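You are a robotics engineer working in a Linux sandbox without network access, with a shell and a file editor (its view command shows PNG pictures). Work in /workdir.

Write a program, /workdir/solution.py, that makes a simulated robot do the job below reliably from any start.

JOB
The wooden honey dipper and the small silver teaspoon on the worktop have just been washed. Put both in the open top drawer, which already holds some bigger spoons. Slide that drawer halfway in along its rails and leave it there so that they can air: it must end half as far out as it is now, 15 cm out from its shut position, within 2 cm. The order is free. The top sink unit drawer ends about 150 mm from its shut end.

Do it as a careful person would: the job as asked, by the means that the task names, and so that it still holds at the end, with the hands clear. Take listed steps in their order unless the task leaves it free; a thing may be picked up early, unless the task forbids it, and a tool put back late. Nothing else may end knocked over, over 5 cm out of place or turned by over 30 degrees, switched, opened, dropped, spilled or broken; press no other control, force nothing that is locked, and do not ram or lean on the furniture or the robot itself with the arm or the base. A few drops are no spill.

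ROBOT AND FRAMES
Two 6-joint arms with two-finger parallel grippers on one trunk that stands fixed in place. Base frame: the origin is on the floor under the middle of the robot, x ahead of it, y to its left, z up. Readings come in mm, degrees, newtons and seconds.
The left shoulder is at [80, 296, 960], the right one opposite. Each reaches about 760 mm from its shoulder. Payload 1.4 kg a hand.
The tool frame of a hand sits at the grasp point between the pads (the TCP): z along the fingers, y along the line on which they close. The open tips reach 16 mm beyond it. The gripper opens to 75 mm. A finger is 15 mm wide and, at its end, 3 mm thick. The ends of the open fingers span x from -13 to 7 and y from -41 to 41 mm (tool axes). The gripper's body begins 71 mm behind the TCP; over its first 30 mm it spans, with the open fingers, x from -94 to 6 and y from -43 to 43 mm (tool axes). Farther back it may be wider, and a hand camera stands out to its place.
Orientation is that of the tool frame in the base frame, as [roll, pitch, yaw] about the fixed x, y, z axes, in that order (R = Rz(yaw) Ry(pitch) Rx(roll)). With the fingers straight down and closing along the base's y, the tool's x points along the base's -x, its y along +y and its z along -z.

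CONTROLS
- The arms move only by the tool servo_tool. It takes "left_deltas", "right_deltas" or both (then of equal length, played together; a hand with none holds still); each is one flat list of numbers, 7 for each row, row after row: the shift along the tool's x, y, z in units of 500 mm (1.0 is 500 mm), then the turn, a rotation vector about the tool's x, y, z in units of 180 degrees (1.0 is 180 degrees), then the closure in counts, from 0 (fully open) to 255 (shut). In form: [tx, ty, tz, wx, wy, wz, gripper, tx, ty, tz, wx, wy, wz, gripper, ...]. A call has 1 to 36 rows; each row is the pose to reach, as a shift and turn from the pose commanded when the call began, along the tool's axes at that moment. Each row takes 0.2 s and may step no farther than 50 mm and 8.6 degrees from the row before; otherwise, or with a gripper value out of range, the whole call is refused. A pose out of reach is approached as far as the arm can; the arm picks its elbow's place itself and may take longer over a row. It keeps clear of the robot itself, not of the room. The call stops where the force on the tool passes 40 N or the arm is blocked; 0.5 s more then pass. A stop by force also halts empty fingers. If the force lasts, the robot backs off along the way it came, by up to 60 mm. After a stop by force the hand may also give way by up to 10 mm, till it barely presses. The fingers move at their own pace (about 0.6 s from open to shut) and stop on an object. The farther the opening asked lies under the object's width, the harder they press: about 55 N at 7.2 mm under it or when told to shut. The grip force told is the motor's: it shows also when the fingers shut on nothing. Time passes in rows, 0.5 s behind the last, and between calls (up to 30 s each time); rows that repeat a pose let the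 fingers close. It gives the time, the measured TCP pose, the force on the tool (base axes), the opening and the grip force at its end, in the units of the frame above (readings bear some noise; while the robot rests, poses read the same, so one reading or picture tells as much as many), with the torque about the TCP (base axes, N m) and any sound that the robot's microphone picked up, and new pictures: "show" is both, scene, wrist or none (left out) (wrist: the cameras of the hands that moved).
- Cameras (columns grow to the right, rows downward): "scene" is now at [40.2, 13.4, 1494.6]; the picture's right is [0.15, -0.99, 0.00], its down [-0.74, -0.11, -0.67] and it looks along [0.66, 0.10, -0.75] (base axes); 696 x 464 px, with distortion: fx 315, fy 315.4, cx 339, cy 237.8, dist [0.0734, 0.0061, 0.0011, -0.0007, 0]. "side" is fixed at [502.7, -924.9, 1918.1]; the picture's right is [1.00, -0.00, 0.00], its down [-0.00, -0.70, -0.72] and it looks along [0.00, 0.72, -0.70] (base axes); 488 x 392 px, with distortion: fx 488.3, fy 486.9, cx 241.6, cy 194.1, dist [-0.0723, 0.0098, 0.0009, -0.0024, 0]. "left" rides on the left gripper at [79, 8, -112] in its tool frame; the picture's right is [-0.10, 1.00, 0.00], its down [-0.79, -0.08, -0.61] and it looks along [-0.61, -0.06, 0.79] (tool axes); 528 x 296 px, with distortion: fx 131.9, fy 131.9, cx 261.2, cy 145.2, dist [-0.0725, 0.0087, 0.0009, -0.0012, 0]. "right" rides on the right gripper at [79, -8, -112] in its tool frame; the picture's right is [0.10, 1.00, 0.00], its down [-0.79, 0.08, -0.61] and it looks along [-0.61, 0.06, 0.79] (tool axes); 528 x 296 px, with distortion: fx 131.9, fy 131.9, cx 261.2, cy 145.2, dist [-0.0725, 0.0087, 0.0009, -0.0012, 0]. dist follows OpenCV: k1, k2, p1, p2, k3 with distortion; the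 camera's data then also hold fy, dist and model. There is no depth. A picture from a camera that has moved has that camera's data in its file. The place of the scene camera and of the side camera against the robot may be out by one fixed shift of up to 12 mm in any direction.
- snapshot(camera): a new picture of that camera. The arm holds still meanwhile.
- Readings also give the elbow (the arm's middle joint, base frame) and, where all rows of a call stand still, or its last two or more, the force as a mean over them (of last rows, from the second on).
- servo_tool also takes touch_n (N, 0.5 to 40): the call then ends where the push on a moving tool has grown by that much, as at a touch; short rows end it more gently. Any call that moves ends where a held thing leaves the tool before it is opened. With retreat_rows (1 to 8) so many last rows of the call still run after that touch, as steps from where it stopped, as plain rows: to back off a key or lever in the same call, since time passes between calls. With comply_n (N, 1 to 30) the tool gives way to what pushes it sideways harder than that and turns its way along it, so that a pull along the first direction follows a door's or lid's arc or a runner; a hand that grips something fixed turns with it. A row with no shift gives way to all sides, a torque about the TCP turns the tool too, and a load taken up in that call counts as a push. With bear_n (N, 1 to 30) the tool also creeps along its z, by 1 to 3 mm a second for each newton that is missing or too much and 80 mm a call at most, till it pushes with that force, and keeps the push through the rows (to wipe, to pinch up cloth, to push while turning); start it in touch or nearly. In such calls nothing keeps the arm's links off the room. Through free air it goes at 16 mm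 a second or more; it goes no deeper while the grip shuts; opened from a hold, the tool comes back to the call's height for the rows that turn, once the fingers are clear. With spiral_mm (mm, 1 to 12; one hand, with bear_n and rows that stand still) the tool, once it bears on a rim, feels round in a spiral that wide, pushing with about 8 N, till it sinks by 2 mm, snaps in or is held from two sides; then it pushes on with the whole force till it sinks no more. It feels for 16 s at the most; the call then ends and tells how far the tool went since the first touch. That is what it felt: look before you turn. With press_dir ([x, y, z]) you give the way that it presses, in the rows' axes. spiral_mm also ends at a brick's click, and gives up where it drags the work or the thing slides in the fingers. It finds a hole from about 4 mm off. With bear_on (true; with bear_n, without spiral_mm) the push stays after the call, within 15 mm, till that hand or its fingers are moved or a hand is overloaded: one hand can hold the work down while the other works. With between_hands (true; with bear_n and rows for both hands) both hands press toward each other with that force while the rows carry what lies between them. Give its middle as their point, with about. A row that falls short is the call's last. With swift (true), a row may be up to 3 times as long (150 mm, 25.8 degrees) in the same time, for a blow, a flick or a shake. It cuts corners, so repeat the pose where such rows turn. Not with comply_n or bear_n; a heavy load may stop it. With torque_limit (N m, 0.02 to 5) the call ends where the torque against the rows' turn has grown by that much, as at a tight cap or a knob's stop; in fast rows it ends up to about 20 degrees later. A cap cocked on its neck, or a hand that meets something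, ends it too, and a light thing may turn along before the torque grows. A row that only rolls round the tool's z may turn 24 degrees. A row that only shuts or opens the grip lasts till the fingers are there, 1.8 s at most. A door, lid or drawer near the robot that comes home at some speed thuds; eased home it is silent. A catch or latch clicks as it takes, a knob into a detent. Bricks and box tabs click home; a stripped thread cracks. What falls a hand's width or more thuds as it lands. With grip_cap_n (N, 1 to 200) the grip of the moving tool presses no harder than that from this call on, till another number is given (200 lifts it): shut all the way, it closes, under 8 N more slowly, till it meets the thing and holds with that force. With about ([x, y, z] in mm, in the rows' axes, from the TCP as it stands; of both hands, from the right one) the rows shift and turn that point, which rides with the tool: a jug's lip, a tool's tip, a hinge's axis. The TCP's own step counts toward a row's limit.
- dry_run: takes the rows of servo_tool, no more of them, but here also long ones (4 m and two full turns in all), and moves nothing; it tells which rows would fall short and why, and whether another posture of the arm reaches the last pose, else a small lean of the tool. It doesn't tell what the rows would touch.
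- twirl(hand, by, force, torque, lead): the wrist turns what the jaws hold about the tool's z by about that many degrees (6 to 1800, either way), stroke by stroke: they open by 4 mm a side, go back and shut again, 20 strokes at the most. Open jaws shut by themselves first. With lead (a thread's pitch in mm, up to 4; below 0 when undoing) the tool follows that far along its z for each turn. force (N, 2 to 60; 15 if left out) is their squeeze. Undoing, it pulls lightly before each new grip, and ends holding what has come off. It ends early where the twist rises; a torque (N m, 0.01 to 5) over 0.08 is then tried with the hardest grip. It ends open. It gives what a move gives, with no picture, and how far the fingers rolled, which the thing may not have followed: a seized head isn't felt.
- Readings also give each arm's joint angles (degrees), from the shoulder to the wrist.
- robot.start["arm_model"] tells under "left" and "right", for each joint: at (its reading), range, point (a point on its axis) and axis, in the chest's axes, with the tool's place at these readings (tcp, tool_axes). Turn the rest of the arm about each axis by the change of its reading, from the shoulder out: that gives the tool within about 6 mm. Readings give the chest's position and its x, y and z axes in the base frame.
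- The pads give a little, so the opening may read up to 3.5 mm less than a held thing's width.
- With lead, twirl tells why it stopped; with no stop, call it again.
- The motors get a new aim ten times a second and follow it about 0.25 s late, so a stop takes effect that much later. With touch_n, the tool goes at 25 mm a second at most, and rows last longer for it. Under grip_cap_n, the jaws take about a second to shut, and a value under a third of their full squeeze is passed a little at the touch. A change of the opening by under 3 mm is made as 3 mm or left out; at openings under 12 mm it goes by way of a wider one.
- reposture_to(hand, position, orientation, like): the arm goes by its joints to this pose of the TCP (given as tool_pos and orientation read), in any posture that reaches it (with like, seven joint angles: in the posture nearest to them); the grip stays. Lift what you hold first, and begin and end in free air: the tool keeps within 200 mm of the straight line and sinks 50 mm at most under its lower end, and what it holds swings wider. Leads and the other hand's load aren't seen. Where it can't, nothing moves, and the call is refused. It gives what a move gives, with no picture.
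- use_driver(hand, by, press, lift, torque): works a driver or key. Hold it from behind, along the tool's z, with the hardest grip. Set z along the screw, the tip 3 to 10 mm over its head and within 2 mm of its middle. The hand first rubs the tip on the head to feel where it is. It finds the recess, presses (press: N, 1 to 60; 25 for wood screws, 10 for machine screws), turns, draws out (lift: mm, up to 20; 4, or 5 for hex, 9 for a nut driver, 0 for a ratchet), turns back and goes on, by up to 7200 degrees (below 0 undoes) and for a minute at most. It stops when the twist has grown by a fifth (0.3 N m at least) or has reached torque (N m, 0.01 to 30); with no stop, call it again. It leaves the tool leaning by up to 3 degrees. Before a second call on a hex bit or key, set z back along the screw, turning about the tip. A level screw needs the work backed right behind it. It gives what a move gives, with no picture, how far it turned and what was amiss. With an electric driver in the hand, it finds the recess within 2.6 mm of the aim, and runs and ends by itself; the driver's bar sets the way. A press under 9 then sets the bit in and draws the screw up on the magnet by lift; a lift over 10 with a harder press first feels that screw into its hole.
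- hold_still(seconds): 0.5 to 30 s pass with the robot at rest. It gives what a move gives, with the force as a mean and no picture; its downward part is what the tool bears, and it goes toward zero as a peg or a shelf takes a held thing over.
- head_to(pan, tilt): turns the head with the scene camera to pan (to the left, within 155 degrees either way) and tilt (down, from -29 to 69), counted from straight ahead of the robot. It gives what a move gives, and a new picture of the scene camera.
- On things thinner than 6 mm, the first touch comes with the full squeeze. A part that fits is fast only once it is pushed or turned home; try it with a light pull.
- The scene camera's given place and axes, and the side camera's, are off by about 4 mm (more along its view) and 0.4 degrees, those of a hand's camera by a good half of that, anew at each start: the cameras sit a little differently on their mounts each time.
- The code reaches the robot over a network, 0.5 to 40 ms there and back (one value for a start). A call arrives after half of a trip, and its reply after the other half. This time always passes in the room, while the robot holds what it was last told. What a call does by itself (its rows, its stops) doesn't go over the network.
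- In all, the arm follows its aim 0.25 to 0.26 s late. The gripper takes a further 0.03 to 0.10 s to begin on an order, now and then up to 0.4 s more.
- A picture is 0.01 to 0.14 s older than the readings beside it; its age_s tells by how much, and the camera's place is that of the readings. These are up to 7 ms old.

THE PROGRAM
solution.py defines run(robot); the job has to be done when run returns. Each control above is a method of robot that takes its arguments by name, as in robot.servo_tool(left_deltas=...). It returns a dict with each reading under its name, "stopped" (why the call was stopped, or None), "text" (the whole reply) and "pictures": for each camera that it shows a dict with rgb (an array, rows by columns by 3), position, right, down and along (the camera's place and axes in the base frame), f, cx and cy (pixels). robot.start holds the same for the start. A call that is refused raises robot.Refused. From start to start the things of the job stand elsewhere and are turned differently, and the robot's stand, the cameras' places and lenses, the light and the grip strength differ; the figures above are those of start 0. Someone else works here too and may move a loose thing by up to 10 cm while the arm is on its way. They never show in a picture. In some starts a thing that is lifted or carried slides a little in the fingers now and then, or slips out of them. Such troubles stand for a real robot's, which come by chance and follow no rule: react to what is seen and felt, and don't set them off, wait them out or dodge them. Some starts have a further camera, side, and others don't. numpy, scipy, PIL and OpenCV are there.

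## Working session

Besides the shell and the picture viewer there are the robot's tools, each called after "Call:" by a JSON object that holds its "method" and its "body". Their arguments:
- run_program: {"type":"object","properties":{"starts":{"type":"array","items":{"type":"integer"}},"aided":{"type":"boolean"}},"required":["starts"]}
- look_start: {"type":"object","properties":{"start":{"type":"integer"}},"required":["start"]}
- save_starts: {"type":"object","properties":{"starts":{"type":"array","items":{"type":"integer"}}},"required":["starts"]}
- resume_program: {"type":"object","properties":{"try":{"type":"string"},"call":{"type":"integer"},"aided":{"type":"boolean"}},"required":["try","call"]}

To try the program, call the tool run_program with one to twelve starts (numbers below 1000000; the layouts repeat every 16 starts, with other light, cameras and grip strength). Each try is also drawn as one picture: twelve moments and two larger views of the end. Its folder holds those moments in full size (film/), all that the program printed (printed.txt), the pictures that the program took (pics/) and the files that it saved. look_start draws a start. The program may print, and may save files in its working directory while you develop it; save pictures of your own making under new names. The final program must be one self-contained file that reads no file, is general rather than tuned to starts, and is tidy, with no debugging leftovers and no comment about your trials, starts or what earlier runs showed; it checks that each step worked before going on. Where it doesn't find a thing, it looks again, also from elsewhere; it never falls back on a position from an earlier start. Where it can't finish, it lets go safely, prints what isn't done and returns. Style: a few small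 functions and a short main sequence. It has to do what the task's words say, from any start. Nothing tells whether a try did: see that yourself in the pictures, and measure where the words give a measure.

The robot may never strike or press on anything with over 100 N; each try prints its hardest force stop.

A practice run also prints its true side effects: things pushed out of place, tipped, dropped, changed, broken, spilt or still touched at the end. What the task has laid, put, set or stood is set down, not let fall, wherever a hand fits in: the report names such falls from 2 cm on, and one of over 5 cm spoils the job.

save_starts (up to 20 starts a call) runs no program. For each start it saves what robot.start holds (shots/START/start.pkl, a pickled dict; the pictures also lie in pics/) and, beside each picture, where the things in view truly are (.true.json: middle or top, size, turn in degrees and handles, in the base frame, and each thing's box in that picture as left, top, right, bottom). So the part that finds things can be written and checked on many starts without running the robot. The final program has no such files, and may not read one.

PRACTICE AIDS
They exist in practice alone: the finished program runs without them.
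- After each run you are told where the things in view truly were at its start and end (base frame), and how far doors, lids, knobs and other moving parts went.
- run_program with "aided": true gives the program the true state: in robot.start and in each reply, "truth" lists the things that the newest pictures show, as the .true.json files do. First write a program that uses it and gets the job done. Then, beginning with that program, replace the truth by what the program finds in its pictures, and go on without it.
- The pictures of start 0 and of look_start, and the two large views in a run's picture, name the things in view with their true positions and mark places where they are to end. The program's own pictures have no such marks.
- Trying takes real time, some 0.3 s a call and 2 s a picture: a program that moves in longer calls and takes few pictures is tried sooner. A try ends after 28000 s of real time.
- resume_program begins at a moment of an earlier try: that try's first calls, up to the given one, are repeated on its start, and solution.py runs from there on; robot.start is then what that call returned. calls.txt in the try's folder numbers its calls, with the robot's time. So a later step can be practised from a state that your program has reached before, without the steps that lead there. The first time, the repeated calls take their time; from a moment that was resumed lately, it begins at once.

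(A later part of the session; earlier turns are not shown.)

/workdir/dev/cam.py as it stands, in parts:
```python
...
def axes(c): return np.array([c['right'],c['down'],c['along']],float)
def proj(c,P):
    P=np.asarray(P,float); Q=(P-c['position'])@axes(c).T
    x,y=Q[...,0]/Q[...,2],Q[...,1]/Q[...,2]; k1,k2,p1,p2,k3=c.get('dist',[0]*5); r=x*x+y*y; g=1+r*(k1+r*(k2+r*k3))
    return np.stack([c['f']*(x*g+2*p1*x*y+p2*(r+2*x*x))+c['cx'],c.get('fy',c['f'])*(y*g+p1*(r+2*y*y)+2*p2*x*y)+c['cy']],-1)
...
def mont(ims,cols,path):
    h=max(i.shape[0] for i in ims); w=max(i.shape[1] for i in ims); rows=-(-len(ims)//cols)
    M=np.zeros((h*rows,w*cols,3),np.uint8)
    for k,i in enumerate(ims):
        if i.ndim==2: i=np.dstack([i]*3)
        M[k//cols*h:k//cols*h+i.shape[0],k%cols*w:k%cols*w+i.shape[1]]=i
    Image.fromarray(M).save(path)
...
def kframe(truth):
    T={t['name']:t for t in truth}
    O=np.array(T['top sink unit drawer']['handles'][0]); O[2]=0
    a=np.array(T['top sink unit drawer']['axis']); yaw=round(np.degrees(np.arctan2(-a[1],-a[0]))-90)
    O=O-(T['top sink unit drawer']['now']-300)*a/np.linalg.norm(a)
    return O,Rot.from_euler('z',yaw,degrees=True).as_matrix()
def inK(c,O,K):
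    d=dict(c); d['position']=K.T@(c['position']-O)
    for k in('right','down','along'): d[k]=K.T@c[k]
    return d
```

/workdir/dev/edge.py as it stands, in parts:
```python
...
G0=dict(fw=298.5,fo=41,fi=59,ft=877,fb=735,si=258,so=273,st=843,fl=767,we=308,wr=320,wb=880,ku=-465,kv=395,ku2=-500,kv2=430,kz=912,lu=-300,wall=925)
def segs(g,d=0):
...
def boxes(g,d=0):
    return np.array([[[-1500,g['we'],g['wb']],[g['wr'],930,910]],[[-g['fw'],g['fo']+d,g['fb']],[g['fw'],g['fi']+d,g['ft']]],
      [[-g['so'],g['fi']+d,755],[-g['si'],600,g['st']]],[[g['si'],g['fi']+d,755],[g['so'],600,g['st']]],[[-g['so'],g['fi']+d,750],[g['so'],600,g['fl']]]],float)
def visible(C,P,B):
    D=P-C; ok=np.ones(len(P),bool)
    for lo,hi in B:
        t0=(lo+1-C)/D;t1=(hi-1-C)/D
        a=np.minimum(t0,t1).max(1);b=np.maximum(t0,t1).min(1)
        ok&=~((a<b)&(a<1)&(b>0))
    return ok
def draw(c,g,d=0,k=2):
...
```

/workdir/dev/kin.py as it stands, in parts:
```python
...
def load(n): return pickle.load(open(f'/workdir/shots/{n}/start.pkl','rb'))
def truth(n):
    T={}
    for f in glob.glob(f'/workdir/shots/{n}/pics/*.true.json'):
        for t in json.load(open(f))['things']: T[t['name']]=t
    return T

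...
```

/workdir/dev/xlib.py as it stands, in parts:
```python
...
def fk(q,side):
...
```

View /workdir/view/z.png

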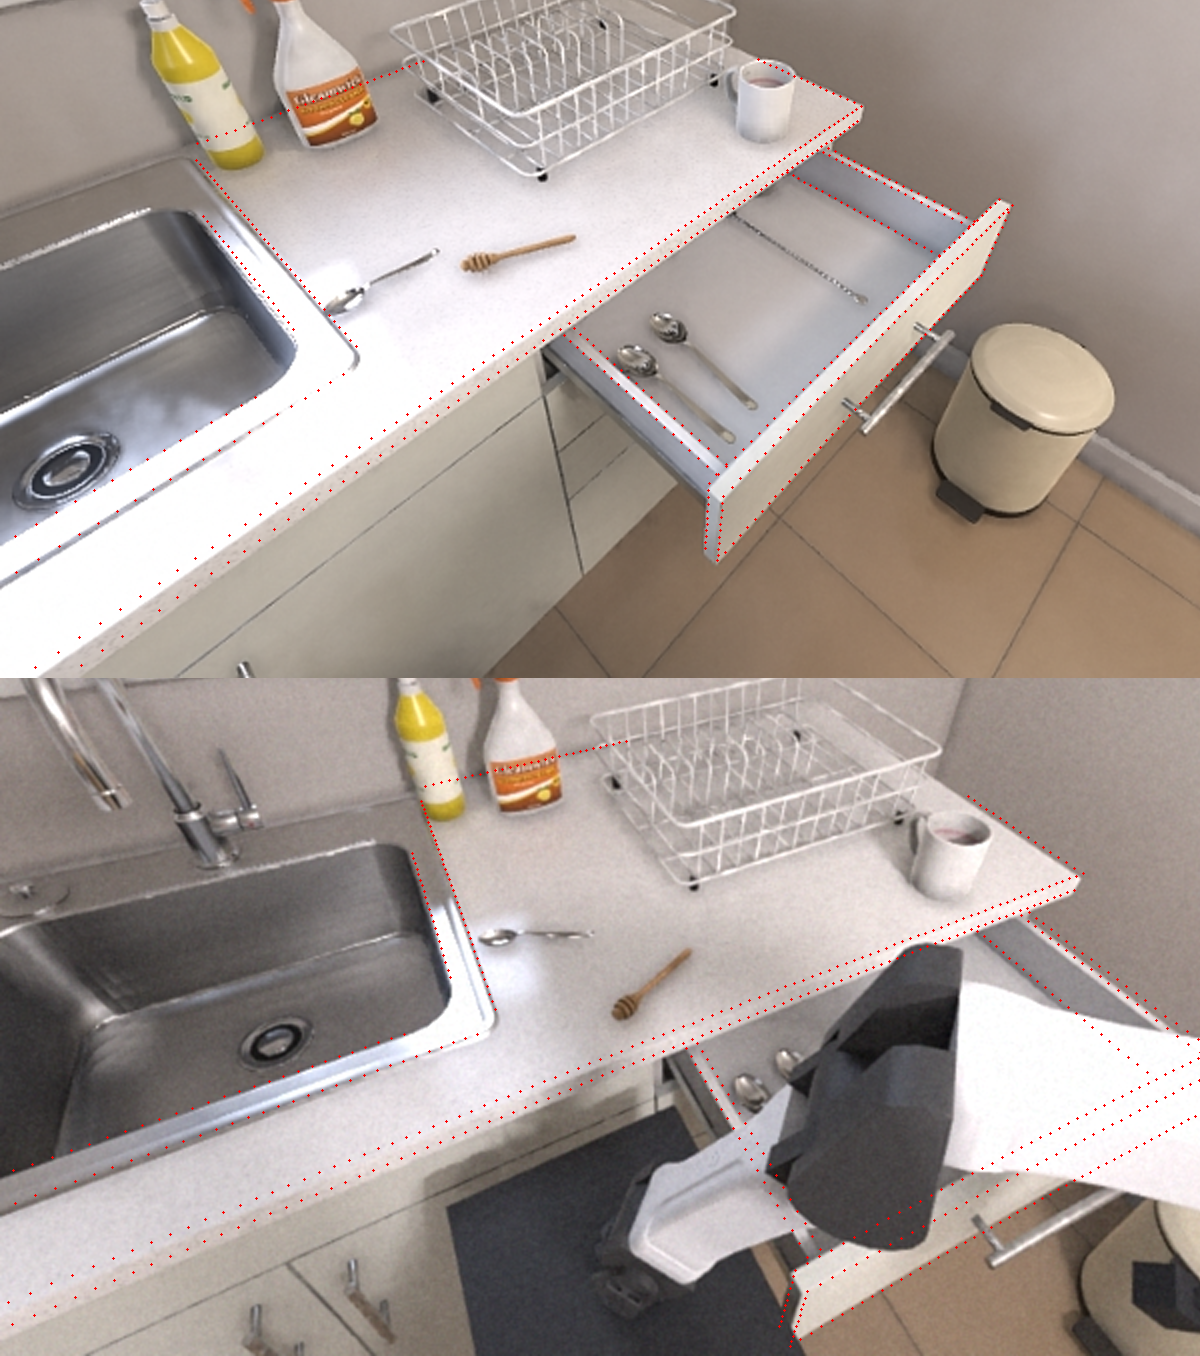

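```bash
cd /workdir; cat >> dev/edge.py <<'E'

from scipy.ndimage import gaussian_filter1d, maximum_filter1d
def moved(c,x):
    d=dict(c); d['position']=c['position']+x[:3]; R=Rot.from_rotvec(np.radians(x[3:6])).as_matrix()
    for k in('right','down','along'): d[k]=R@c[k]
    return d
def pieces(c,g,mask,d=0,px=14):
    out=[];h,w=c['rgb'].shape[:2]
    for n,p,q in segs(g,d):
        t=np.linspace(0,1,int(np.linalg.norm(q-p)/2)); P=p+(q-p)*t[:,None]
        Q=(P-c['position'])@axes(c).T
        ok=visible(c['position'],P,boxes(g,d))&(Q[:,2]>0.33*np.linalg.norm(Q,axis=1))
        uv=proj(c,P); ok&=(uv>3).all(1)&(uv<[w-4,h-4]).all(1)
        if mask is not None: ok[ok]&=~mask[uv[ok,1].astype(int),uv[ok,0].astype(int)]
        a=None
        for i in range(len(t)):
            if not ok[i]: a=None
            elif a is None: a=i
            elif np.hypot(*(uv[i]-uv[a]))>=px: out.append((n,P[a],P[i],t[a],t[i],p,q)); a=i
    return out
def profiles(c,PC,R,mask):
    A=np.array([p[1] for p in PC]);B=np.array([p[2] for p in PC])
    a,b=proj(c,A),proj(c,B); t=(b-a)/np.linalg.norm(b-a,axis=1)[:,None]; n=np.c_[-t[:,1],t[:,0]]
    S=proj(c,A[:,None]+(B-A)[:,None]*np.linspace(0.04,.96,12)[None,:,None])
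    o=np.arange(-R,R+.1,.5)
    X=(S[:,None]+n[:,None,None]*o[None,:,None,None]).astype(np.float32)
    im=np.log(c['rgb'].astype(np.float32)+20)
    if mask is not None: im[mask]=np.nan
    V=cv2.remap(im,X.reshape(len(A),-1,2),None,cv2.INTER_LINEAR,borderValue=(np.nan,)*3).reshape(len(A),len(o),12,3)
    D=gaussian_filter1d(V,1.2,axis=1,order=1,truncate=3)*2
    m=np.nan_to_num(D.mean(2)); sd=np.nan_to_num(D.std(2),nan=1)
    e=np.sqrt((m**2).mean(2)); s=np.sqrt((sd**2).mean(2))
    return (A+B)/2,n,o,e,s,m.mean(2)
def peaks(o,e,s):
    w=e**2/(e**2+0.012**2+0.8*s**2)
    pk=np.zeros_like(e,bool); pk[:,1:-1]=(e[:,1:-1]>e[:,:-2])&(e[:,1:-1]>=e[:,2:])&(e[:,:-2]>0)&(e[:,2:]>0)
    sub=np.zeros_like(e); sub[:,1:-1]=0.25*(e[:,:-2]-e[:,2:])/(e[:,:-2]-2*e[:,1:-1]+e[:,2:]-1e-9)
    w=w*pk; k=np.argsort(-w,1)[:,:6]; I=np.arange(len(e))[:,None]
    return (o[None]+sub)[I,k],w[I,k],k
def refine(c,g,mask,sig,x0=None,R=18,rng=np.random.default_rng(0),mean=None):
    sig=np.array(sig,float); mean=np.zeros(6) if mean is None else mean; x=mean.copy() if x0 is None else x0.copy()
    for it,Rr in enumerate((R,6,3)):
        cc=moved(c,x); PC=pieces(cc,g,mask)
        if len(PC)<3: return x,0,[],None
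        M,n,o,e,s,sg=profiles(cc,PC,Rr,mask); pos,w,k=peaks(o,e,s); u=proj(cc,M)
        Jm=np.stack([((proj(moved(c,x+np.eye(6)[i]*.05),M)-u)*n).sum(1)/.05 for i in range(6)],1)
        X=np.zeros((1,6))
        if it==0:
            X=mean-x+rng.normal(size=(3000,6))*sig
            tab=(w[:,None]*np.exp(-.5*((o[None,:,None]-pos[:,None])/2.5)**2)).max(2)
            idx=np.clip(np.rint((X@Jm.T+Rr)*2),0,len(o)-1).astype(int)
            X=X[np.argsort(-tab[np.arange(len(M)),idx].sum(1))[:60]]
        for sd in ((2.5,2,2,1.5,1.5,1,1,1,.7,.7) if it==0 else (1.2,1,.7,.7,.5,.5,.5)):
            r=pos[None]-(X@Jm.T)[:,:,None]; L=w*np.exp(-.5*(r/sd)**2); W=L/(L.sum(2,keepdims=True)+.3)/(sd**2*3)
            H=np.einsum('kn,ni,nj->kij',W.sum(2),Jm,Jm)+np.diag(sig**-2.); b=(W*r).sum(2)@Jm-(X+x-mean)/sig**2
            X=X+np.linalg.solve(H,b[...,None])[...,0]
        sc=L.max(2).sum(1)-.5*(((X+x-mean)/sig)**2).sum(1); j=sc.argmax(); x=x+X[j]
    best=L[j].argmax(1); I=np.arange(len(M))
    obs=[(PC[i],u[i]+n[i]*pos[i,best[i]],n[i],L[j,i,best[i]],sg[i,k[i,best[i]]],r[j,i,best[i]]) for i in I]
    return x,L[j].max(1).mean(),obs,np.sqrt(np.diag(np.linalg.inv(H[j])))
def handmask(c):
    g=cv2.GaussianBlur(c['rgb'].max(2),(0,0),1); h,w=g.shape
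    P=np.zeros((h,w),np.uint8)
    cv2.fillPoly(P,[np.array([(222,120),(234,120),(236,186),(290,186),(290,120),(304,120),(368,185),(352,238),(322,250),(322,296),(218,296),(218,255),(192,235),(168,188)])],1)
    return P>0
E
cat > /tmp/a.py <<'E'
import sys,time;sys.path.insert(0,'/workdir/dev')
from edge import *
np.set_printoptions(precision=1,suppress=True,linewidth=170)
ims=[]
for n in (1,):
    L=dict(pickle.load(open(f'/workdir/runs/004_start{n}/log.pkl','rb')))
    O,K=kframe(L['start']['truth'])
    for t in range(14):
        c=inK(L[f'w{t}']['pictures']['left'],O,K); t0=time.time()
        x,q,obs,sd=refine(c,G0,handmask(c),[7,7,7,3,3,3],R=24)
        print(t,x,round(q,2),len(obs),sd,round(time.time()-t0,2))
        ims.append(draw(moved(c,x),G0,k=1))
mont(ims[:12],3,'/workdir/view/z.png')
E
python3 /tmp/a.py
```

```text
0 [-9.4  5.5  4.5  2.7  1.7 -2.2] 0.59 77 [1.4 1.  0.9 0.1 0.2 0.2] 0.06
1 [-12.2   9.4   6.5  -0.3   2.7  -2.2] 0.64 124 [0.8 1.2 1.2 0.3 0.1 0.1] 0.07
2 [-4.9 14.3 -3.3  0.2 -0.9 -2.1] 0.66 26 [5.1 1.9 4.8 1.1 0.6 0.4] 0.04
3 [-7.9  6.3  4.2  0.3  2.9 -2.3] 0.55 69 [2.8 0.6 1.9 0.3 0.3 0.2] 0.05
4 [-10.1  12.9   1.1   0.5   2.3  -2.4] 0.58 81 [0.4 0.4 0.5 0.2 0.1 0.1] 0.06
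5 [ 5.1  9.3 -1.   0.6  3.6 -1.1] 0.75 124 [0.7 1.8 1.8 0.3 0.1 0.2] 0.07
6 [-14.5  11.    2.9   1.3   1.4  -2.9] 0.67 88 [1.4 1.2 0.8 0.2 0.2 0.2] 0.06
7 [ 0.3  7.3  6.2  1.2  2.9 -2.3] 0.59 88 [0.7 0.5 0.7 0.2 0.1 0.2] 0.06
8 [-9.8  8.9  0.4  0.1  2.9 -2.3] 0.6 55 [2.6 0.7 1.3 0.3 0.1 0.1] 0.05
9 [-3.4 13.9 -5.  -0.7  1.7 -2.2] 0.7 49 [5.9 1.2 1.6 0.2 0.3 0.3] 0.04
10 [ 1.9  7.1  4.8  2.5  2.4 -2.2] 0.7 87 [0.6 0.7 0.5 0.1 0.2 0.2] 0.06
11 [-1.2  8.5  7.2  1.8  2.1 -2.1] 0.58 98 [0.6 0.5 0.5 0.1 0.2 0.1] 0.06
12 [ 2.3 12.2  8.   1.9  1.6 -1.9] 0.56 81 [0.9 0.9 0.7 0.1 0.2 0.2] 0.06
13 [-12.9  14.3   4.3   1.4   1.3  -2.3] 0.64 87 [0.7 0.8 0.7 0.1 0.2 0.2] 0.06
```

View /workdir/view/z.png

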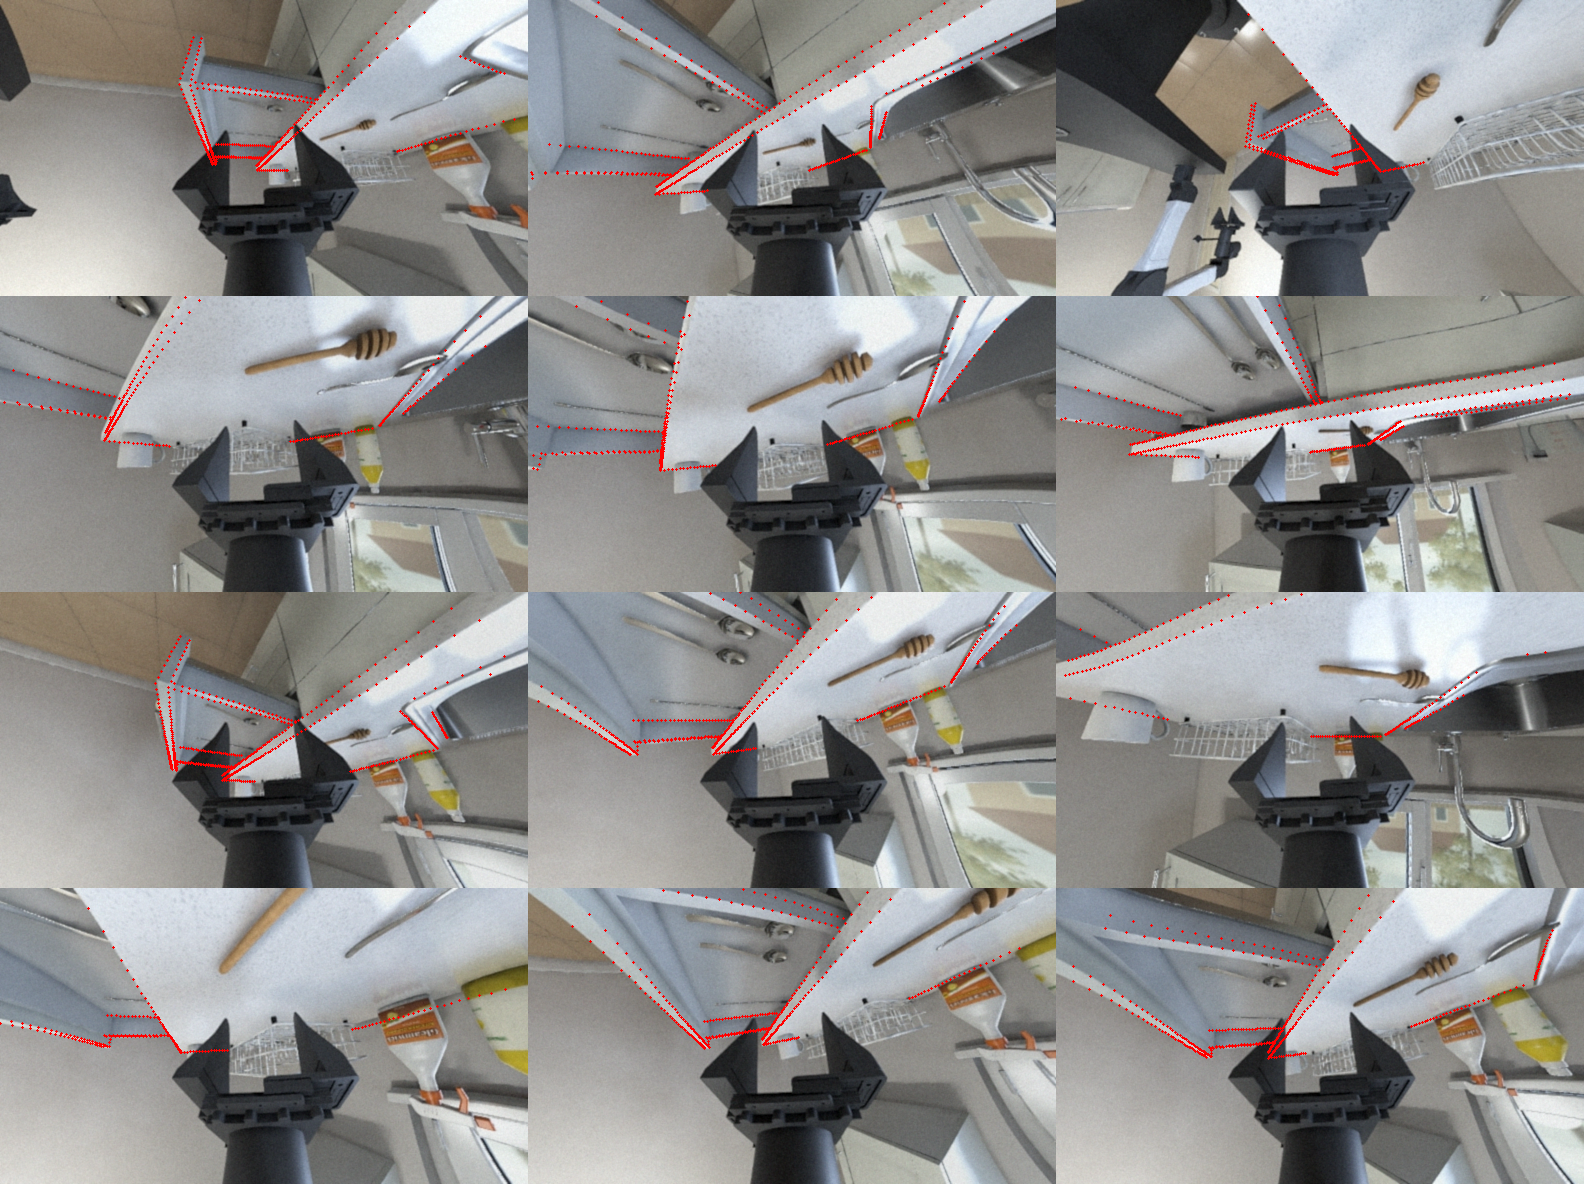

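```bash
cd /workdir; cat > dev/bundle.py <<'E'
import sys,time,json,glob;sys.path.insert(0,'/workdir/dev')
from edge import *
from kin import load,truth
np.set_printoptions(precision=1,suppress=True,linewidth=170)
def solve(items,g,keys):
    # items: (c,x,obs,sig); Schur complement on the geometry
    H=np.eye(len(keys))/15**2; b=np.zeros(len(keys))
    for c,x,obs,sig in items:
        if len(obs)<10: continue
        S0=segs(g); idx=[next(i for i,s in enumerate(S0) if np.allclose(s[1],o[0][5]) and np.allclose(s[2],o[0][6])) for o in obs]
        t=np.array([(o[0][3]+o[0][4])/2 for o in obs]); U=np.array([o[1] for o in obs]); N=np.array([o[2] for o in obs]); w=np.array([o[3] for o in obs]); w=np.where(w>.25,w,0)
        def res(g,x):
            S=segs(g); P=np.array([S[i][1]+(S[i][2]-S[i][1])*tt for i,tt in zip(idx,t)]); return ((proj(moved(c,x),P)-U)*N).sum(1)*np.sqrt(w)/.8
        r=res(g,x); Jx=np.stack([(res(g,x+np.eye(6)[i]*.05)-r)/.05 for i in range(6)],1)
        Jg=np.stack([(res({**g,k:g[k]+.1},x)-r)/.1 for k in keys],1)
        A=np.linalg.inv(Jx.T@Jx+np.diag(sig**-2.)); gx=Jx.T@r+x/sig**2
        H+=Jg.T@Jg-Jg.T@Jx@A@Jx.T@Jg; b+=-(Jg.T@r-Jg.T@Jx@A@gx)
    d=np.linalg.solve(H,b); return {**g,**{k:round(g[k]+v,1) for k,v in zip(keys,d)}},np.sqrt(np.diag(np.linalg.inv(H)))
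if __name__=='__main__':
    C=[]
    for n in range(16):
        s=load(n); O,K=kframe(list(truth(n).values()))
        for k in('scene','side'):
            C.append((inK(s['pictures'][k],O,K),None,np.array([6,6,6,.4,.4,.4]),10))
        for k in('left','right'):
            c=inK(s['pictures'][k],O,K); C.append((c,handmask(c),np.array([8,8,8,3,3,3]),22))
    for f in glob.glob('/workdir/runs/00[34]_*/log.pkl'):
        L=pickle.load(open(f,'rb')); O,K=kframe(L[0][1]['truth'])
        for t,r in L[1:]:
            for k,c in r.get('pictures',{}).items():
                c=inK(c,O,K)
                C.append((c,None,np.array([10,10,10,.5,.5,.5]),10) if k=='scene' else (c,handmask(c),np.array([8,8,8,3,3,3]),22))
    g={**G0,'we':314,'ku':-470,'kv':392}; keys=[k for k in g if k not in('lu','fl')]
    for it in range(5):
        items=[]
        for c,m,sig,R in C:
            x,q,obs,sd=refine(c,g,m,sig,R=R)
            if q>.4: items.append((c,x,obs,sig))
        g,sd=solve(items,g,keys); print(len(items),len(C),{k:float(v) for k,v in g.items()})
    print(dict(zip(keys,sd.round(1).tolist())))
    for nm,sel in(('scene',lambda c:c['f']>200),('wrist',lambda c:c['f']<200)):
        st={}
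        for c,x,obs,sig in items:
            if sel(c):
                for o in obs: st.setdefault((o[0][0],o[0][5][0]>0),[]).append((o[3],o[5] if o[3]>.2 else np.nan))
        print(nm,{k[0]+'+'*int(k[1]):(len(v),round(float(np.mean([a[0] for a in v])),2)) for k,v in st.items()})
        print(np.mean([x for c,x,o,s in items if sel(c)],0),np.std([x for c,x,o,s in items if sel(c)],0))
    json.dump({k:float(v) for k,v in g.items()},open('/workdir/dev/g.json','w'))
E
python3 dev/bundle.py
```

```text
128 155 {'fw': 295.5, 'fo': 36.9, 'fi': 54.7, 'ft': 877.2, 'fb': 735.3, 'si': 255.8, 'so': 269.7, 'st': 843.5, 'fl': 767.0, 'we': 306.1, 'wr': 317.2, 'wb': 880.3, 'ku': -464.6, 'kv': 382.6, 'ku2': -494.5, 'kv2': 420.7, 'kz': 911.9, 'lu': -300.0, 'wall': 907.0}
135 155 {'fw': 292.6, 'fo': 36.0, 'fi': 53.7, 'ft': 877.0, 'fb': 735.4, 'si': 253.6, 'so': 266.6, 'st': 843.8, 'fl': 767.0, 'we': 299.6, 'wr': 313.4, 'wb': 880.7, 'ku': -458.4, 'kv': 374.8, 'ku2': -488.1, 'kv2': 412.0, 'kz': 911.8, 'lu': -300.0, 'wall': 888.7}
146 155 {'fw': 291.6, 'fo': 36.2, 'fi': 53.8, 'ft': 876.6, 'fb': 735.2, 'si': 252.6, 'so': 265.3, 'st': 843.7, 'fl': 767.0, 'we': 296.3, 'wr': 311.5, 'wb': 881.0, 'ku': -455.7, 'kv': 370.5, 'ku2': -485.3, 'kv2': 406.5, 'kz': 912.1, 'lu': -300.0, 'wall': 878.9}
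147 155 {'fw': 293.1, 'fo': 36.0, 'fi': 53.6, 'ft': 876.4, 'fb': 734.8, 'si': 253.6, 'so': 266.3, 'st': 843.9, 'fl': 767.0, 'we': 295.2, 'wr': 314.3, 'wb': 881.0, 'ku': -456.2, 'kv': 368.5, 'ku2': -485.9, 'kv2': 404.1, 'kz': 912.5, 'lu': -300.0, 'wall': 877.2}
146 155 {'fw': 294.8, 'fo': 36.0, 'fi': 53.6, 'ft': 876.2, 'fb': 734.5, 'si': 254.8, 'so': 267.6, 'st': 844.0, 'fl': 767.0, 'we': 294.8, 'wr': 318.0, 'wb': 881.0, 'ku': -457.2, 'kv': 367.1, 'ku2': -487.2, 'kv2': 402.5, 'kz': 913.1, 'lu': -300.0, 'wall': 877.5}
{'fw': 0.4, 'fo': 0.7, 'fi': 0.7, 'ft': 0.2, 'fb': 0.4, 'si': 0.2, 'so': 0.2, 'st': 0.1, 'we': 0.7, 'wr': 0.6, 'wb': 0.1, 'ku': 0.4, 'kv': 0.8, 'ku2': 0.5, 'kv2': 0.8, 'kz': 0.2, 'wall': 1.6}
scene {'fo': (876, 0.54), 'fi': (868, 0.79), 'fb': (724, 0.82), 'fe': (83, 0.24), 'fe2': (60, 0.11), 'si': (383, 0.72), 'so': (384, 0.74), 'fe+': (123, 0.71), 'si+': (316, 0.84), 'so+': (314, 0.85), 'fl+': (309, 0.73), 'we': (2021, 0.54), 'wb': (1985, 0.65), 'wr+': (216, 0.32), 'ku': (475, 0.68), 'kv': (737, 0.07), 'ku2': (268, 0.2), 'kv2': (533, 0.24), 'wall': (356, 0.16), 'fe2+': (1, 0.38)}
[ 5.3 -2.4  1.3 -0.1  0.3 -0. ] [5.6 3.5 4.1 0.2 0.3 0.2]
wrist {'fo': (536, 0.81), 'fi': (537, 0.78), 'fe': (173, 0.57), 'fe2': (110, 0.25), 'si': (482, 0.71), 'so': (471, 0.8), 'si+': (236, 0.66), 'so+': (233, 0.52), 'fl+': (258, 0.67), 'we': (1314, 0.67), 'wb': (1067, 0.78), 'wr+': (175, 0.35), 'ku': (225, 0.58), 'kv': (262, 0.49), 'ku2': (125, 0.51), 'kv2': (196, 0.66), 'wall': (350, 0.33), 'fb': (187, 0.74), 'fe2+': (4, 0.36), 'fe+': (8, 0.71)}
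[ 0.1  1.8 -0.3 -0.4  0.2 -0.2] [5.1 5.3 4.3 1.6 1.9 2.5]
```

```bash
cd /workdir; cat > /tmp/a.py <<'E'
import sys,time,json,itertools;sys.path.insert(0,'/workdir/dev')
from edge import *
from kin import load,truth
np.set_printoptions(precision=1,suppress=True,linewidth=170)
def corners(t):
    R=Rot.from_euler('z',t['yaw'],degrees=True).as_matrix()
    return np.array(t['centre'])+np.array(list(itertools.product((-.5,.5),repeat=3)))*t['size']@R.T
g=json.load(open('dev/g.json'))
for n in range(16):
    s=load(n); c=s['pictures']['scene']; T=json.load(open(f'shots/{n}/pics/000_scene.true.json'))['things']
    out=[]
    for t in T:
        if t['name'] in('honey dipper','spoon'):
            p=proj(c,corners(t)); b=np.r_[p.min(0),p.max(0)]; out.append(np.array(t['box'])-b)
    O,K=kframe(T); ck=inK(c,O,K)
    x,q,obs,sd=refine(ck,g,None,[6,6,6,.4,.4,.4],R=10)
    t=[t for t in T if t['name']=='honey dipper'][0]; P=K.T@(t['centre']-O)
    print(n,*out,'|',proj(moved(ck,x),P)-proj(ck,P),K@x[:3],round(q,2),P)
E
python3 /tmp/a.py
```

```text
0 [ 1.4  9.8 -4.1 -1.6] [ 2.9  5.4 -5.9 -3.2] [ 3.1  4.7 -6.8 -2.5] | [-2.4  1.2] [ 1.9 -6.   3.7] 0.53 [-197.3  310.4  922. ]
1 [-0.6  7.3 -4.2 -4.3] [ 1.3  2.8 -6.7 -5.2] [ 2.2  2.9 -7.3 -4.1] | [-4.6 -1.9] [ 5.1 -5.5 -6.9] 0.59 [-257.4  405.9  922. ]
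2 [ 6.8  5.5 -0.2 -6.5] [ 5.9  1.4 -2.6 -8.4] [ 6.8  1.6 -1.6 -7.1] | [ 0.8 -3.1] [-3.6 -4.7 -0.7] 0.62 [-184.6  362.7  922. ]
3 [ 1.   3.6 -4.9 -2.5] [ 1.2  2.6 -8.1 -3.1] [ 1.2  2.5 -8.2 -2.1] | [-3.1 -1. ] [ -0.8 -11.4   0.5] 0.64 [-230.5  386.1  922. ]
4 [ 4.   2.   0.7 -4.9] [ 5.6  0.8 -3.4 -5.6] [ 4.8 -0.3 -2.9 -5. ] | [ 1.2 -2.5] [-4.8 -1.2  4. ] 0.56 [-173.9  349.3  922. ]
5 [ 7.7 10.3 -1.7 -2.3] [ 4.7  6.8 -3.  -2. ] [ 5.3  6.4 -3.4 -1.9] | [-0.6  1.8] [ 2.3 -1.6 -0.6] 0.61 [-301.9  358.5  922. ]
6 [-0.2  2.9 -5.3 -1.6] [ 2.   3.6 -6.3 -4.4] [ 1.8  2.6 -6.2 -4.1] | [-3.5 -1.6] [ 3.4 -5.  -4.3] 0.52 [-233.3  349.3  922. ]
7 [ 3.6  6.2 -2.4 -5.4] [ 6.3  2.7 -4.9 -6.8] [ 6.9  1.9 -6.1 -6.2] | [-0.2 -2.3] [-3.6  0.1  1.9] 0.48 [-176.1  409.4  922. ]
8 [ 1.6  8.9 -5.4 -3.8] [  2.6   3.9 -10.   -3.7] [ 8.6  8.4 -9.1 -4.4] | [-4.  -0.9] [ 4.2 -4.2  1.7] 0.51 [-285.  372.  922.]
9 [ 8.2 11.6  0.2  0.3] [ 5.6  6.4 -1.6 -0.8] [ 5.7  6.2 -1.   0.4] | [1.4 3.5] [5.2 1.7 6. ] 0.56 [-225.6  461.7  922. ]
10 [ 4.8  5.9 -1.  -4.4] [ 5.   3.1 -3.9 -3.2] [ 4.3  1.9 -4.1 -3.9] | [-0.1 -2.3] [ 3.5  0.5 -7.4] 0.53 [-202.9  439.1  922. ]
11 [ 2.   7.9 -5.2  0.2] [ 2.9  5.6 -6.3 -3.2] [ 2.1  4.6 -6.1 -3.2] | [-3.5  1.1] [ 5.8 -2.4 -1.1] 0.68 [-238.  353.  922.]
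12 [ 5.2  4.9 -0.7 -4.1] [ 3.8  2.6 -4.2 -4.3] [ 3.1  2.3 -4.3 -4. ] | [-0.4 -1.6] [-4.  -1.5  0.6] 0.49 [-270.1  381.8  922. ]
13 [ 3.5  5.3 -2.8 -4.7] [ 4.1  1.7 -6.  -8.6] [ 3.1  1.6 -5.9 -7.2] | [-3.  -1.8] [ 1.7 -6.   3.8] 0.57 [-129.  382.  922.]
14 [7.3 5.7 0.2 0.9] [ 6.2  5.5 -2.5 -1.2] [ 5.1  5.  -3.5 -1.1] | [1.1 1.8] [ 3.6 -2.7  0.8] 0.59 [-249.6  374.1  922. ]
15 [13.5 15.1 -5.1 -1.4] [  1.    6.6 -10.8  -0.1] [  1.    6.  -10.7   0.1] | [-4.7  1.6] [ 9.5 -8.6 -1.4] 0.52 [-251.  367.  922.]
```

```bash
cd /workdir; cat > /tmp/a.py <<'E'
import sys,time,json;sys.path.insert(0,'/workdir/dev')
from edge import *
from xlib import fk
np.set_printoptions(precision=1,suppress=True,linewidth=170)
g=json.load(open('dev/g.json'))
def camjac(q):
    def f(q):
        p,R=fk(q,1); return p+R@[79,8,-112],R
    p,R=f(q); J=[]
    for i in range(6):
        p2,R2=f(q+np.eye(6)[i]*.01); J.append(np.r_[p2-p,np.degrees(Rot.from_matrix(R2@R.T).as_rotvec())]/.01)
    return np.array(J).T,R
for n in (1,4,8,13):
    L=dict(pickle.load(open(f'/workdir/runs/004_start{n}/log.pkl','rb')))
    O,K=kframe(L['start']['truth']); print(n)
    for t in ['start']+[f'w{t}' for t in range(14)]:
        r=L[t]; c=inK(r['pictures']['left'],O,K)
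        x,q,obs,sd=refine(c,g,handmask(c),[7,7,7,3,3,3],R=24)
        qq=np.array(r['left_joint angles'])[[0,1,3,4,5,6]]; J,R=camjac(qq); xb=np.r_[K@x[:3],K@x[3:]]
        if q>.5 and sd[:3].max()<2.5: print(round(q,2),qq.round(0),'link',round(qq[1:4].sum()),'|',xb,'|',np.linalg.solve(J,xb),round(np.linalg.solve(J,xb)[1:4].sum(),1))
E
python3 /tmp/a.py
```

```text
1
0.61 [ 11.   8. 119.  54.  90.  11.] link 180 | [ 5.4 10.3  4.4 -1.6  2.  -2.4] | [-1.6  1.6 -1.9  2.  -2.  -3.9] 1.7
0.65 [32.  7. 94. 47. 92.  8.] link 148 | [-0.8 -0.2 -0.2  2.8 -0.6 -2.2] | [ 1.4  0.6 -0.5  0.9  1.9 -2.1] 0.9
0.63 [ 30.  29.  70.  63. 120.  43.] link 163 | [ 5.2 10.8 -2.1  0.8  2.2 -2.8] | [-1.3  1.4 -1.  -0.3 -1.6 -4.4] 0.1
0.6 [ 14.  35.  70.  36. 108.  13.] link 141 | [-2.8  3.6 -0.4  1.7  1.7 -2.4] | [ 0.3  0.5 -0.5  1.2 -0.3 -2.6] 1.2
0.75 [ 39.  37.  62.  69. 131.  74.] link 168 | [ 1.2 10.6  0.6  1.7  2.7 -2. ] | [-1.2  1.  -1.5  1.1 -1.  -4. ] 0.5
0.68 [33. 11. 95. 50. 99. 24.] link 156 | [-1.9  2.8 -0.8  2.3 -0.  -2.6] | [ 0.9  0.4 -0.2  0.7  1.1 -2.3] 0.9
0.71 [ 30.  33.  66.  44. 117.  20.] link 143 | [-1.8  7.   1.   2.1  1.7 -2.3] | [-0.1  0.5 -0.7  1.4 -0.7 -2.8] 1.2
0.77 [ 36.  30.  70.  41. 109.   9.] link 141 | [-2.1  4.6  0.7  3.   0.2 -2.2] | [ 0.6  0.1 -0.   0.9  0.8 -2.9] 1.0
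0.79 [ 25.  24.  83.  35. 102.   7.] link 143 | [-1.8  5.8  1.4  2.2  0.6 -2.4] | [ 0.3 -0.1  0.   0.9  0.1 -2.9] 0.9
0.66 [29. 25. 80. 41. 90. -8.] link 146 | [ 4.   7.8  0.2  1.3  0.1 -2.2] | [-0.5  0.2 -0.2  0.7 -0.7 -2.9] 0.7
0.69 [25. 21. 92. 26. 86. -8.] link 139 | [ 2.5  6.2 -1.2  1.6 -0.1 -2.3] | [-0.2  0.2  0.1  0.5 -0.5 -2.8] 0.8
4
0.58 [ 11.   8. 118.  54.  90.  11.] link 180 | [ 3.4 13.2  1.8 -3.2  1.5 -2.4] | [-2.3  0.8 -0.7  0.8 -3.5 -4.7] 0.9
0.66 [ 3. 21. 82. 74. 85. 62.] link 178 | [ 4.4 12.4 -9.4 -3.3  0.3 -3. ] | [-1.9  2.4  0.3 -2.1 -3.5 -4.7] 0.6
0.72 [  5.  23.  78.  52.  84. -34.] link 154 | [ 2.1  2.1 -5.4 -1.3  0.1 -2.8] | [-0.2 -0.3  1.3 -0.8 -2.5 -2.1] 0.2
0.68 [ 32.  -9. 113.  49. 115.  46.] link 154 | [-3.3  5.9  1.1  1.   1.3 -3. ] | [-0.1  0.1 -0.1  0.4 -1.3 -3.2] 0.3
0.75 [16. 28. 76. 42. 86. -5.] link 145 | [-1.2  2.9  4.7  1.4 -0.8 -3.4] | [ 0.6 -0.9  0.3  0.5 -0.3 -3.2] -0.1
0.72 [ 29.   2. 105.  57. 127.  65.] link 164 | [ 0.  10.3  3.7 -0.7  3.4 -3. ] | [-2.4  0.5 -0.5 -0.8 -3.7 -5.6] -0.8
0.72 [  3.   9.  94.  48.  69. -40.] link 150 | [-0.8  2.7  5.9  0.3 -1.8 -2.8] | [ 0.  -1.8  0.7  0.4 -1.  -2.9] -0.7
0.71 [20. 27. 71. 71. 95. 46.] link 169 | [-1.7  5.7  2.4 -0.6  0.8 -2.8] | [-0.3  0.4 -0.7  0.6 -1.4 -2.9] 0.3
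0.58 [ 28.   5. 102.  66. 106.  67.] link 173 | [-6.4 -0.7  1.6  0.4  1.1 -2.1] | [ 1.   0.2 -0.4  1.  -0.2 -1.2] 0.8
8
0.71 [-12.  26.  71.  82.  98. -36.] link 179 | [-2.4 -3.  -5.7 -0.8 -2.5  1.3] | [-0.1 -1.5  2.1 -2.8 -1.3  1.2] -2.1
0.71 [-60.  28.  76.  81. 101. -14.] link 185 | [ -1.   -0.3 -11.5   0.7  -2.3   0.8] | [-0.5 -0.8  2.7 -3.5 -1.7  0.1] -1.7
0.65 [-33.  26.  71.  78.  88.  71.] link 174 | [-3.9  4.2 -0.9  0.6 -2.1  0.8] | [-1.  -1.9  3.  -3.2 -0.6 -0.2] -2.1
0.63 [-42.  18.  83.  76.  98.  11.] link 177 | [-0.4  1.3 -6.1  0.7 -2.4  0.9] | [-0.7 -1.2  1.9 -3.  -1.1  0.3] -2.2
0.67 [-37.  -1. 107.  66.  84.  60.] link 173 | [-2.5  5.5 -1.8  0.5 -2.1  0.8] | [-1.5 -1.   1.3 -2.2 -0.9 -0.6] -1.9
0.67 [-72. -21. 126.  50.  74. -18.] link 155 | [-1.2  2.1 -0.1  0.3 -1.7  0.7] | [-1.5 -0.1 -0.2 -0.4 -1.7 -0.1] -0.7
13
0.74 [-13.  10.  98.  53. 122.  60.] link 162 | [15.  -1.7 -5.2 -1.3 -0.3  5. ] | [-0.1  2.9 -2.3  2.5  0.2  6. ] 3.2
0.64 [-19.   5.  96.  55. 114.  46.] link 156 | [-3.6 -4.8 -3.7 -2.4 -0.9  4.8] | [-1.  -1.6  2.9  0.7 -0.8  4.9] 2.0
0.59 [-48. -19. 124.  45.  89. -23.] link 150 | [ -1.5 -11.1   1.8  -5.2   0.3   6.1] | [-1.7  1.9 -1.9  3.9 -0.6  5.5] 3.9
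0.66 [-34.   3. 101.  60. 113.  66.] link 164 | [-3.   1.  -9.4 -1.5 -0.9  5.3] | [-1.5 -1.5  4.1 -0.8 -0.6  4.5] 1.8
```

```bash
cd /workdir; cat > dev/jfit.py <<'E'
import sys,time,json,glob;sys.path.insert(0,'/workdir/dev')
from edge import *
from xlib import fk
np.set_printoptions(precision=1,suppress=True,linewidth=190)
def camjac(q,side=1):
    def f(q):
        p,R=fk(q,side); return p+R@[79,8*side,-112],R
    p,R=f(q); J=[]
    for i in range(6):
        p2,R2=f(q+np.eye(6)[i]*.01); J.append(np.r_[p2-p,np.degrees(Rot.from_matrix(R2@R.T).as_rotvec())]/.01)
    return np.array(J).T,R
def torque(q,side=1):
    def E(q):
        p,R=fk(q,side); r=np.radians(q); ze=264*np.cos(r[1]); zp=ze+245*np.cos(r[1]+r[2])+60*np.sin(r[1]+r[2]); zw=zp+74*np.cos(r[1:4].sum())
        return 9.81e-3*(1.4*ze/2+1.0*(ze+zp)/2+0.45*(zp+zw)/2+0.35*zw+0.7*(p+R@[-38,0,-95])[2])
    return np.array([-(E(q+np.eye(6)[i]*.01)-E(q))/np.radians(.01) for i in range(6)])
def design(q,K):
    J,R=camjac(q); tau=torque(q); B=np.kron(np.eye(2),K.T)
    A=B@np.c_[J,np.kron(np.eye(2),R),(J*tau)[:,1:5],(J*np.tanh(tau/.02))[:,3:5]]
    return A
SIG=np.r_[1,1,1,2,2,3, 1.5,1.5,1.5,.2,.2,.2, .1,.1,.5,.5, .5,.5]
def info(c,x,obs):
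    M=np.array([(o[0][1]+o[0][2])/2 for o in obs]);U=np.array([o[1] for o in obs]);N=np.array([o[2] for o in obs]);w=np.array([o[3] for o in obs]); w=np.sqrt(np.where(w>.2,w,0))/1.0
    f=lambda x:((proj(moved(c,x),M)-U)*N).sum(1)*w
    r=f(x); J=np.stack([(f(x+np.eye(6)[i]*.05)-r)/.05 for i in range(6)],1)
    return J,J@x-r
def fitrun(pics,g,N0=np.array([.7,.7,.7,.2,.2,.2])):
    th=np.zeros(len(SIG))
    for it,(sg,R) in enumerate((([7,7,7,3,3,3],24),([4,4,4,1,1,1],12),([2,2,2,.5,.5,.5],8),([1.5,1.5,1.5,.4,.4,.4],8))):
        rows=[];items=[]
        for c,A,m,q in pics:
            x,qq,obs,sd=refine(c,g,m,sg,R=R,mean=A@th)
            if len(obs)<10: continue
            J,y=info(c,x,obs); H=J.T@J+1e-6*np.eye(6); xm=np.linalg.solve(H,J.T@y+1e-6*x)
            Wi=np.linalg.inv(np.linalg.inv(H)+np.diag(N0**2)); rows.append((A,xm,Wi)); items.append((c,x,obs,qq,q,A,J,y))
        w=np.ones(len(rows))
        for k in range(15):
            H=np.diag(SIG**-2.)+sum(wi*A.T@W@A for wi,(A,xm,W) in zip(w,rows)); th=np.linalg.solve(H,sum(wi*A.T@W@xm for wi,(A,xm,W) in zip(w,rows)))
            chi=np.array([(xm-A@th)@W@(xm-A@th) for A,xm,W in rows]); w=1/(1+chi/15)
    return th,chi,items,np.sqrt(np.diag(np.linalg.inv(H)))
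def loadrun(f):
    L=pickle.load(open(f,'rb')); O,K=kframe(L[0][1]['truth']); pics=[]
    for t,r in L:
        if 'left' in r.get('pictures',{}) and 'left_joint angles' in r:
            q=np.array(r['left_joint angles'])[[0,1,3,4,5,6]]; c=inK(r['pictures']['left'],O,K); pics.append((c,design(q,K),handmask(c),q))
    return pics
def geo(runs,g,keys):
    H=np.eye(len(keys))/15**2;b=np.zeros(len(keys)); N0=np.array([.7,.7,.7,.2,.2,.2]); S0=segs(g); SS=[segs({**g,k:g[k]+.1}) for k in keys]
    for th,chi,items,_ in runs:
        n=len(keys)+len(SIG); Hr=np.zeros((n,n)); br=np.zeros(n); Hr[len(keys):,len(keys):]=np.diag(SIG**-2.)
        for (c,x,obs,qq,q,A,J,y),ch in zip(items,chi):
            idx=[next(i for i,s in enumerate(S0) if np.allclose(s[1],o[0][5]) and np.allclose(s[2],o[0][6])) for o in obs]
            t=np.array([(o[0][3]+o[0][4])/2 for o in obs]);N=np.array([o[2] for o in obs]);w=np.array([o[3] for o in obs]); w=np.sqrt(np.where(w>.2,w,0)); cc=moved(c,x)
            f=lambda S:(proj(cc,np.array([S[i][1]+(S[i][2]-S[i][1])*tt for i,tt in zip(idx,t)]))*N).sum(1)*w
            f0=f(S0); Jg=np.stack([(f(S)-f0)/.1 for S in SS],1); D=np.c_[Jg,J@A]
            W=np.linalg.inv(np.eye(len(y))+J@np.diag(N0**2)@J.T)/(1+ch/15); Hr+=D.T@W@D; br+=D.T@W@y
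        k=len(keys); I=np.linalg.inv(Hr[k:,k:]); H+=Hr[:k,:k]-Hr[:k,k:]@I@Hr[k:,:k]; b+=br[:k]-Hr[:k,k:]@I@br[k:]
    d=np.linalg.solve(H,b); return {**g,**{k:round(float(g[k]+v),1) for k,v in zip(keys,d)}},np.sqrt(np.diag(np.linalg.inv(H)))
if __name__=='__main__':
    g=json.load(open('/workdir/dev/g.json')); P=[loadrun(f) for f in sorted(glob.glob('/workdir/runs/00[34]_*/log.pkl'))]
    keys=[k for k in g if k not in('lu','fl')]
    for it in range(4):
        runs=[fitrun(p,g) for p in P]; g,sd=geo(runs,g,keys); print(g)
    print(sd)
    for th,chi,items,sd in runs:
        print(th[:6],th[6:12],(th[12:16]*10).round(1),th[16:]); print('   sd',sd); print('   chi',chi.round(0),'q',np.array([i[3] for i in items])*10)
    json.dump(g,open('/workdir/dev/g2.json','w'))
E
python3 dev/jfit.py
```

```text
{'fw': 296.4, 'fo': 34.5, 'fi': 52.2, 'ft': 875.3, 'fb': 734.5, 'si': 255.9, 'so': 268.7, 'st': 844.1, 'fl': 767.0, 'we': 295.2, 'wr': 318.3, 'wb': 880.6, 'ku': -460.2, 'kv': 368.1, 'ku2': -490.9, 'kv2': 402.6, 'kz': 913.7, 'lu': -300.0, 'wall': 886.8}
{'fw': 298.1, 'fo': 34.1, 'fi': 51.9, 'ft': 875.1, 'fb': 734.6, 'si': 256.4, 'so': 269.2, 'st': 844.3, 'fl': 767.0, 'we': 295.3, 'wr': 320.1, 'wb': 880.4, 'ku': -461.5, 'kv': 369.2, 'ku2': -492.7, 'kv2': 400.9, 'kz': 914.6, 'lu': -300.0, 'wall': 895.7}
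{'fw': 299.2, 'fo': 34.6, 'fi': 52.2, 'ft': 875.7, 'fb': 734.7, 'si': 256.8, 'so': 269.6, 'st': 844.7, 'fl': 767.0, 'we': 295.7, 'wr': 322.0, 'wb': 880.4, 'ku': -462.5, 'kv': 370.2, 'ku2': -494.2, 'kv2': 400.8, 'kz': 915.3, 'lu': -300.0, 'wall': 908.0}
{'fw': 299.8, 'fo': 35.0, 'fi': 52.6, 'ft': 875.8, 'fb': 734.7, 'si': 257.1, 'so': 269.9, 'st': 844.7, 'fl': 767.0, 'we': 295.9, 'wr': 323.1, 'wb': 880.5, 'ku': -463.3, 'kv': 372.0, 'ku2': -495.4, 'kv2': 401.8, 'kz': 915.2, 'lu': -300.0, 'wall': 914.1}
[ 0.5  0.7  0.7  0.4 15.   0.3  0.3  0.3  0.6  1.7  0.2  0.6  1.2  0.8  1.5  0.5  3.6]
[-0.7  1.7 -0.7  2.4 -0.9 -1.2] [-4.5  1.9 -2.1 -0.1  0.1 -0.1] [-0.1 -0.3  8.6  0. ] [0.  0.4]
   sd [0.1 0.5 0.5 0.3 0.2 0.2 0.7 0.7 1.2 0.1 0.2 0.2 0.  0.1 0.3 0.5 0.2 0.1]
   chi [1. 4. 6. 2. 4. 1. 2. 3.] q [5.7 7.  6.8 7.5 6.6 5.5 3.5 7.1]
[-0.1  0.3 -0.2  0.8 -0.6 -3. ] [ 0.4 -0.3 -1.5 -0.3 -0.2  0. ] [-0.3  0.2  2.3  1.4] [0.2 0. ]
   sd [0.1 0.3 0.5 0.3 0.2 0.2 0.8 0.7 1.  0.1 0.1 0.2 0.  0.1 0.2 0.5 0.2 0.1]
   chi [2. 2. 1. 2. 2. 2. 2. 1. 4. 4. 6. 2. 1. 5. 1.] q [5.5 7.1 6.5 6.3 5.6 6.1 7.6 6.7 7.5 5.6 7.  8.  8.1 7.5 7.9]
[ 0.9  3.5 -2.1  3.5  0.4  7.3] [-1.7  1.8  0.2 -0.  -0.1 -0.1] [-1.  -0.9 -5.9  1.8] [ 0.4 -0.2]
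   sd [0.1 0.3 0.5 0.3 0.1 0.2 0.6 0.6 1.  0.1 0.1 0.2 0.  0.1 0.3 0.4 0.1 0.1]
   chi [20.  8.  3.  7. 19.  5.  9.  6. 19.  3.  6.  6.  4. 18.  3.] q [6.8 7.2 6.  6.6 7.  7.5 8.6 6.3 7.  6.6 6.5 6.7 4.5 6.8 7.7]
[-0.4 -0.3  0.   0.3 -1.9 -3.1] [-1.4  0.1  0.2 -0.  -0.2  0. ] [0.1 0.3 3.3 0.3] [0.1 0. ]
   sd [0.1 0.2 0.5 0.3 0.1 0.2 0.5 0.6 1.  0.1 0.1 0.2 0.  0.1 0.3 0.4 0.1 0.1]
   chi [1. 4. 1. 1. 3. 2. 2. 1. 2. 2. 1. 0. 2. 1. 1.] q [6.2 7.  6.9 8.5 8.2 6.9 7.4 7.1 7.3 6.2 7.4 7.8 7.5 6.2 8.1]
[-0.5 -1.1  0.7 -1.6 -0.7  0.3] [-2.1  0.5 -1.1  0.4 -0.3 -0. ] [0.5 0.3 4.1 0.9] [0.2 0. ]
   sd [0.1 0.2 0.5 0.2 0.1 0.2 0.5 0.6 1.  0.1 0.1 0.2 0.  0.1 0.3 0.5 0.1 0.1]
   chi [20.  9. 10. 19.  6.  1. 16.  4. 16.  6.  2.  5.  3.  5. 14.] q [7.  6.9 6.8 6.7 8.6 6.5 6.9 7.8 6.3 4.9 6.3 4.3 7.2 6.7 6.1]
```

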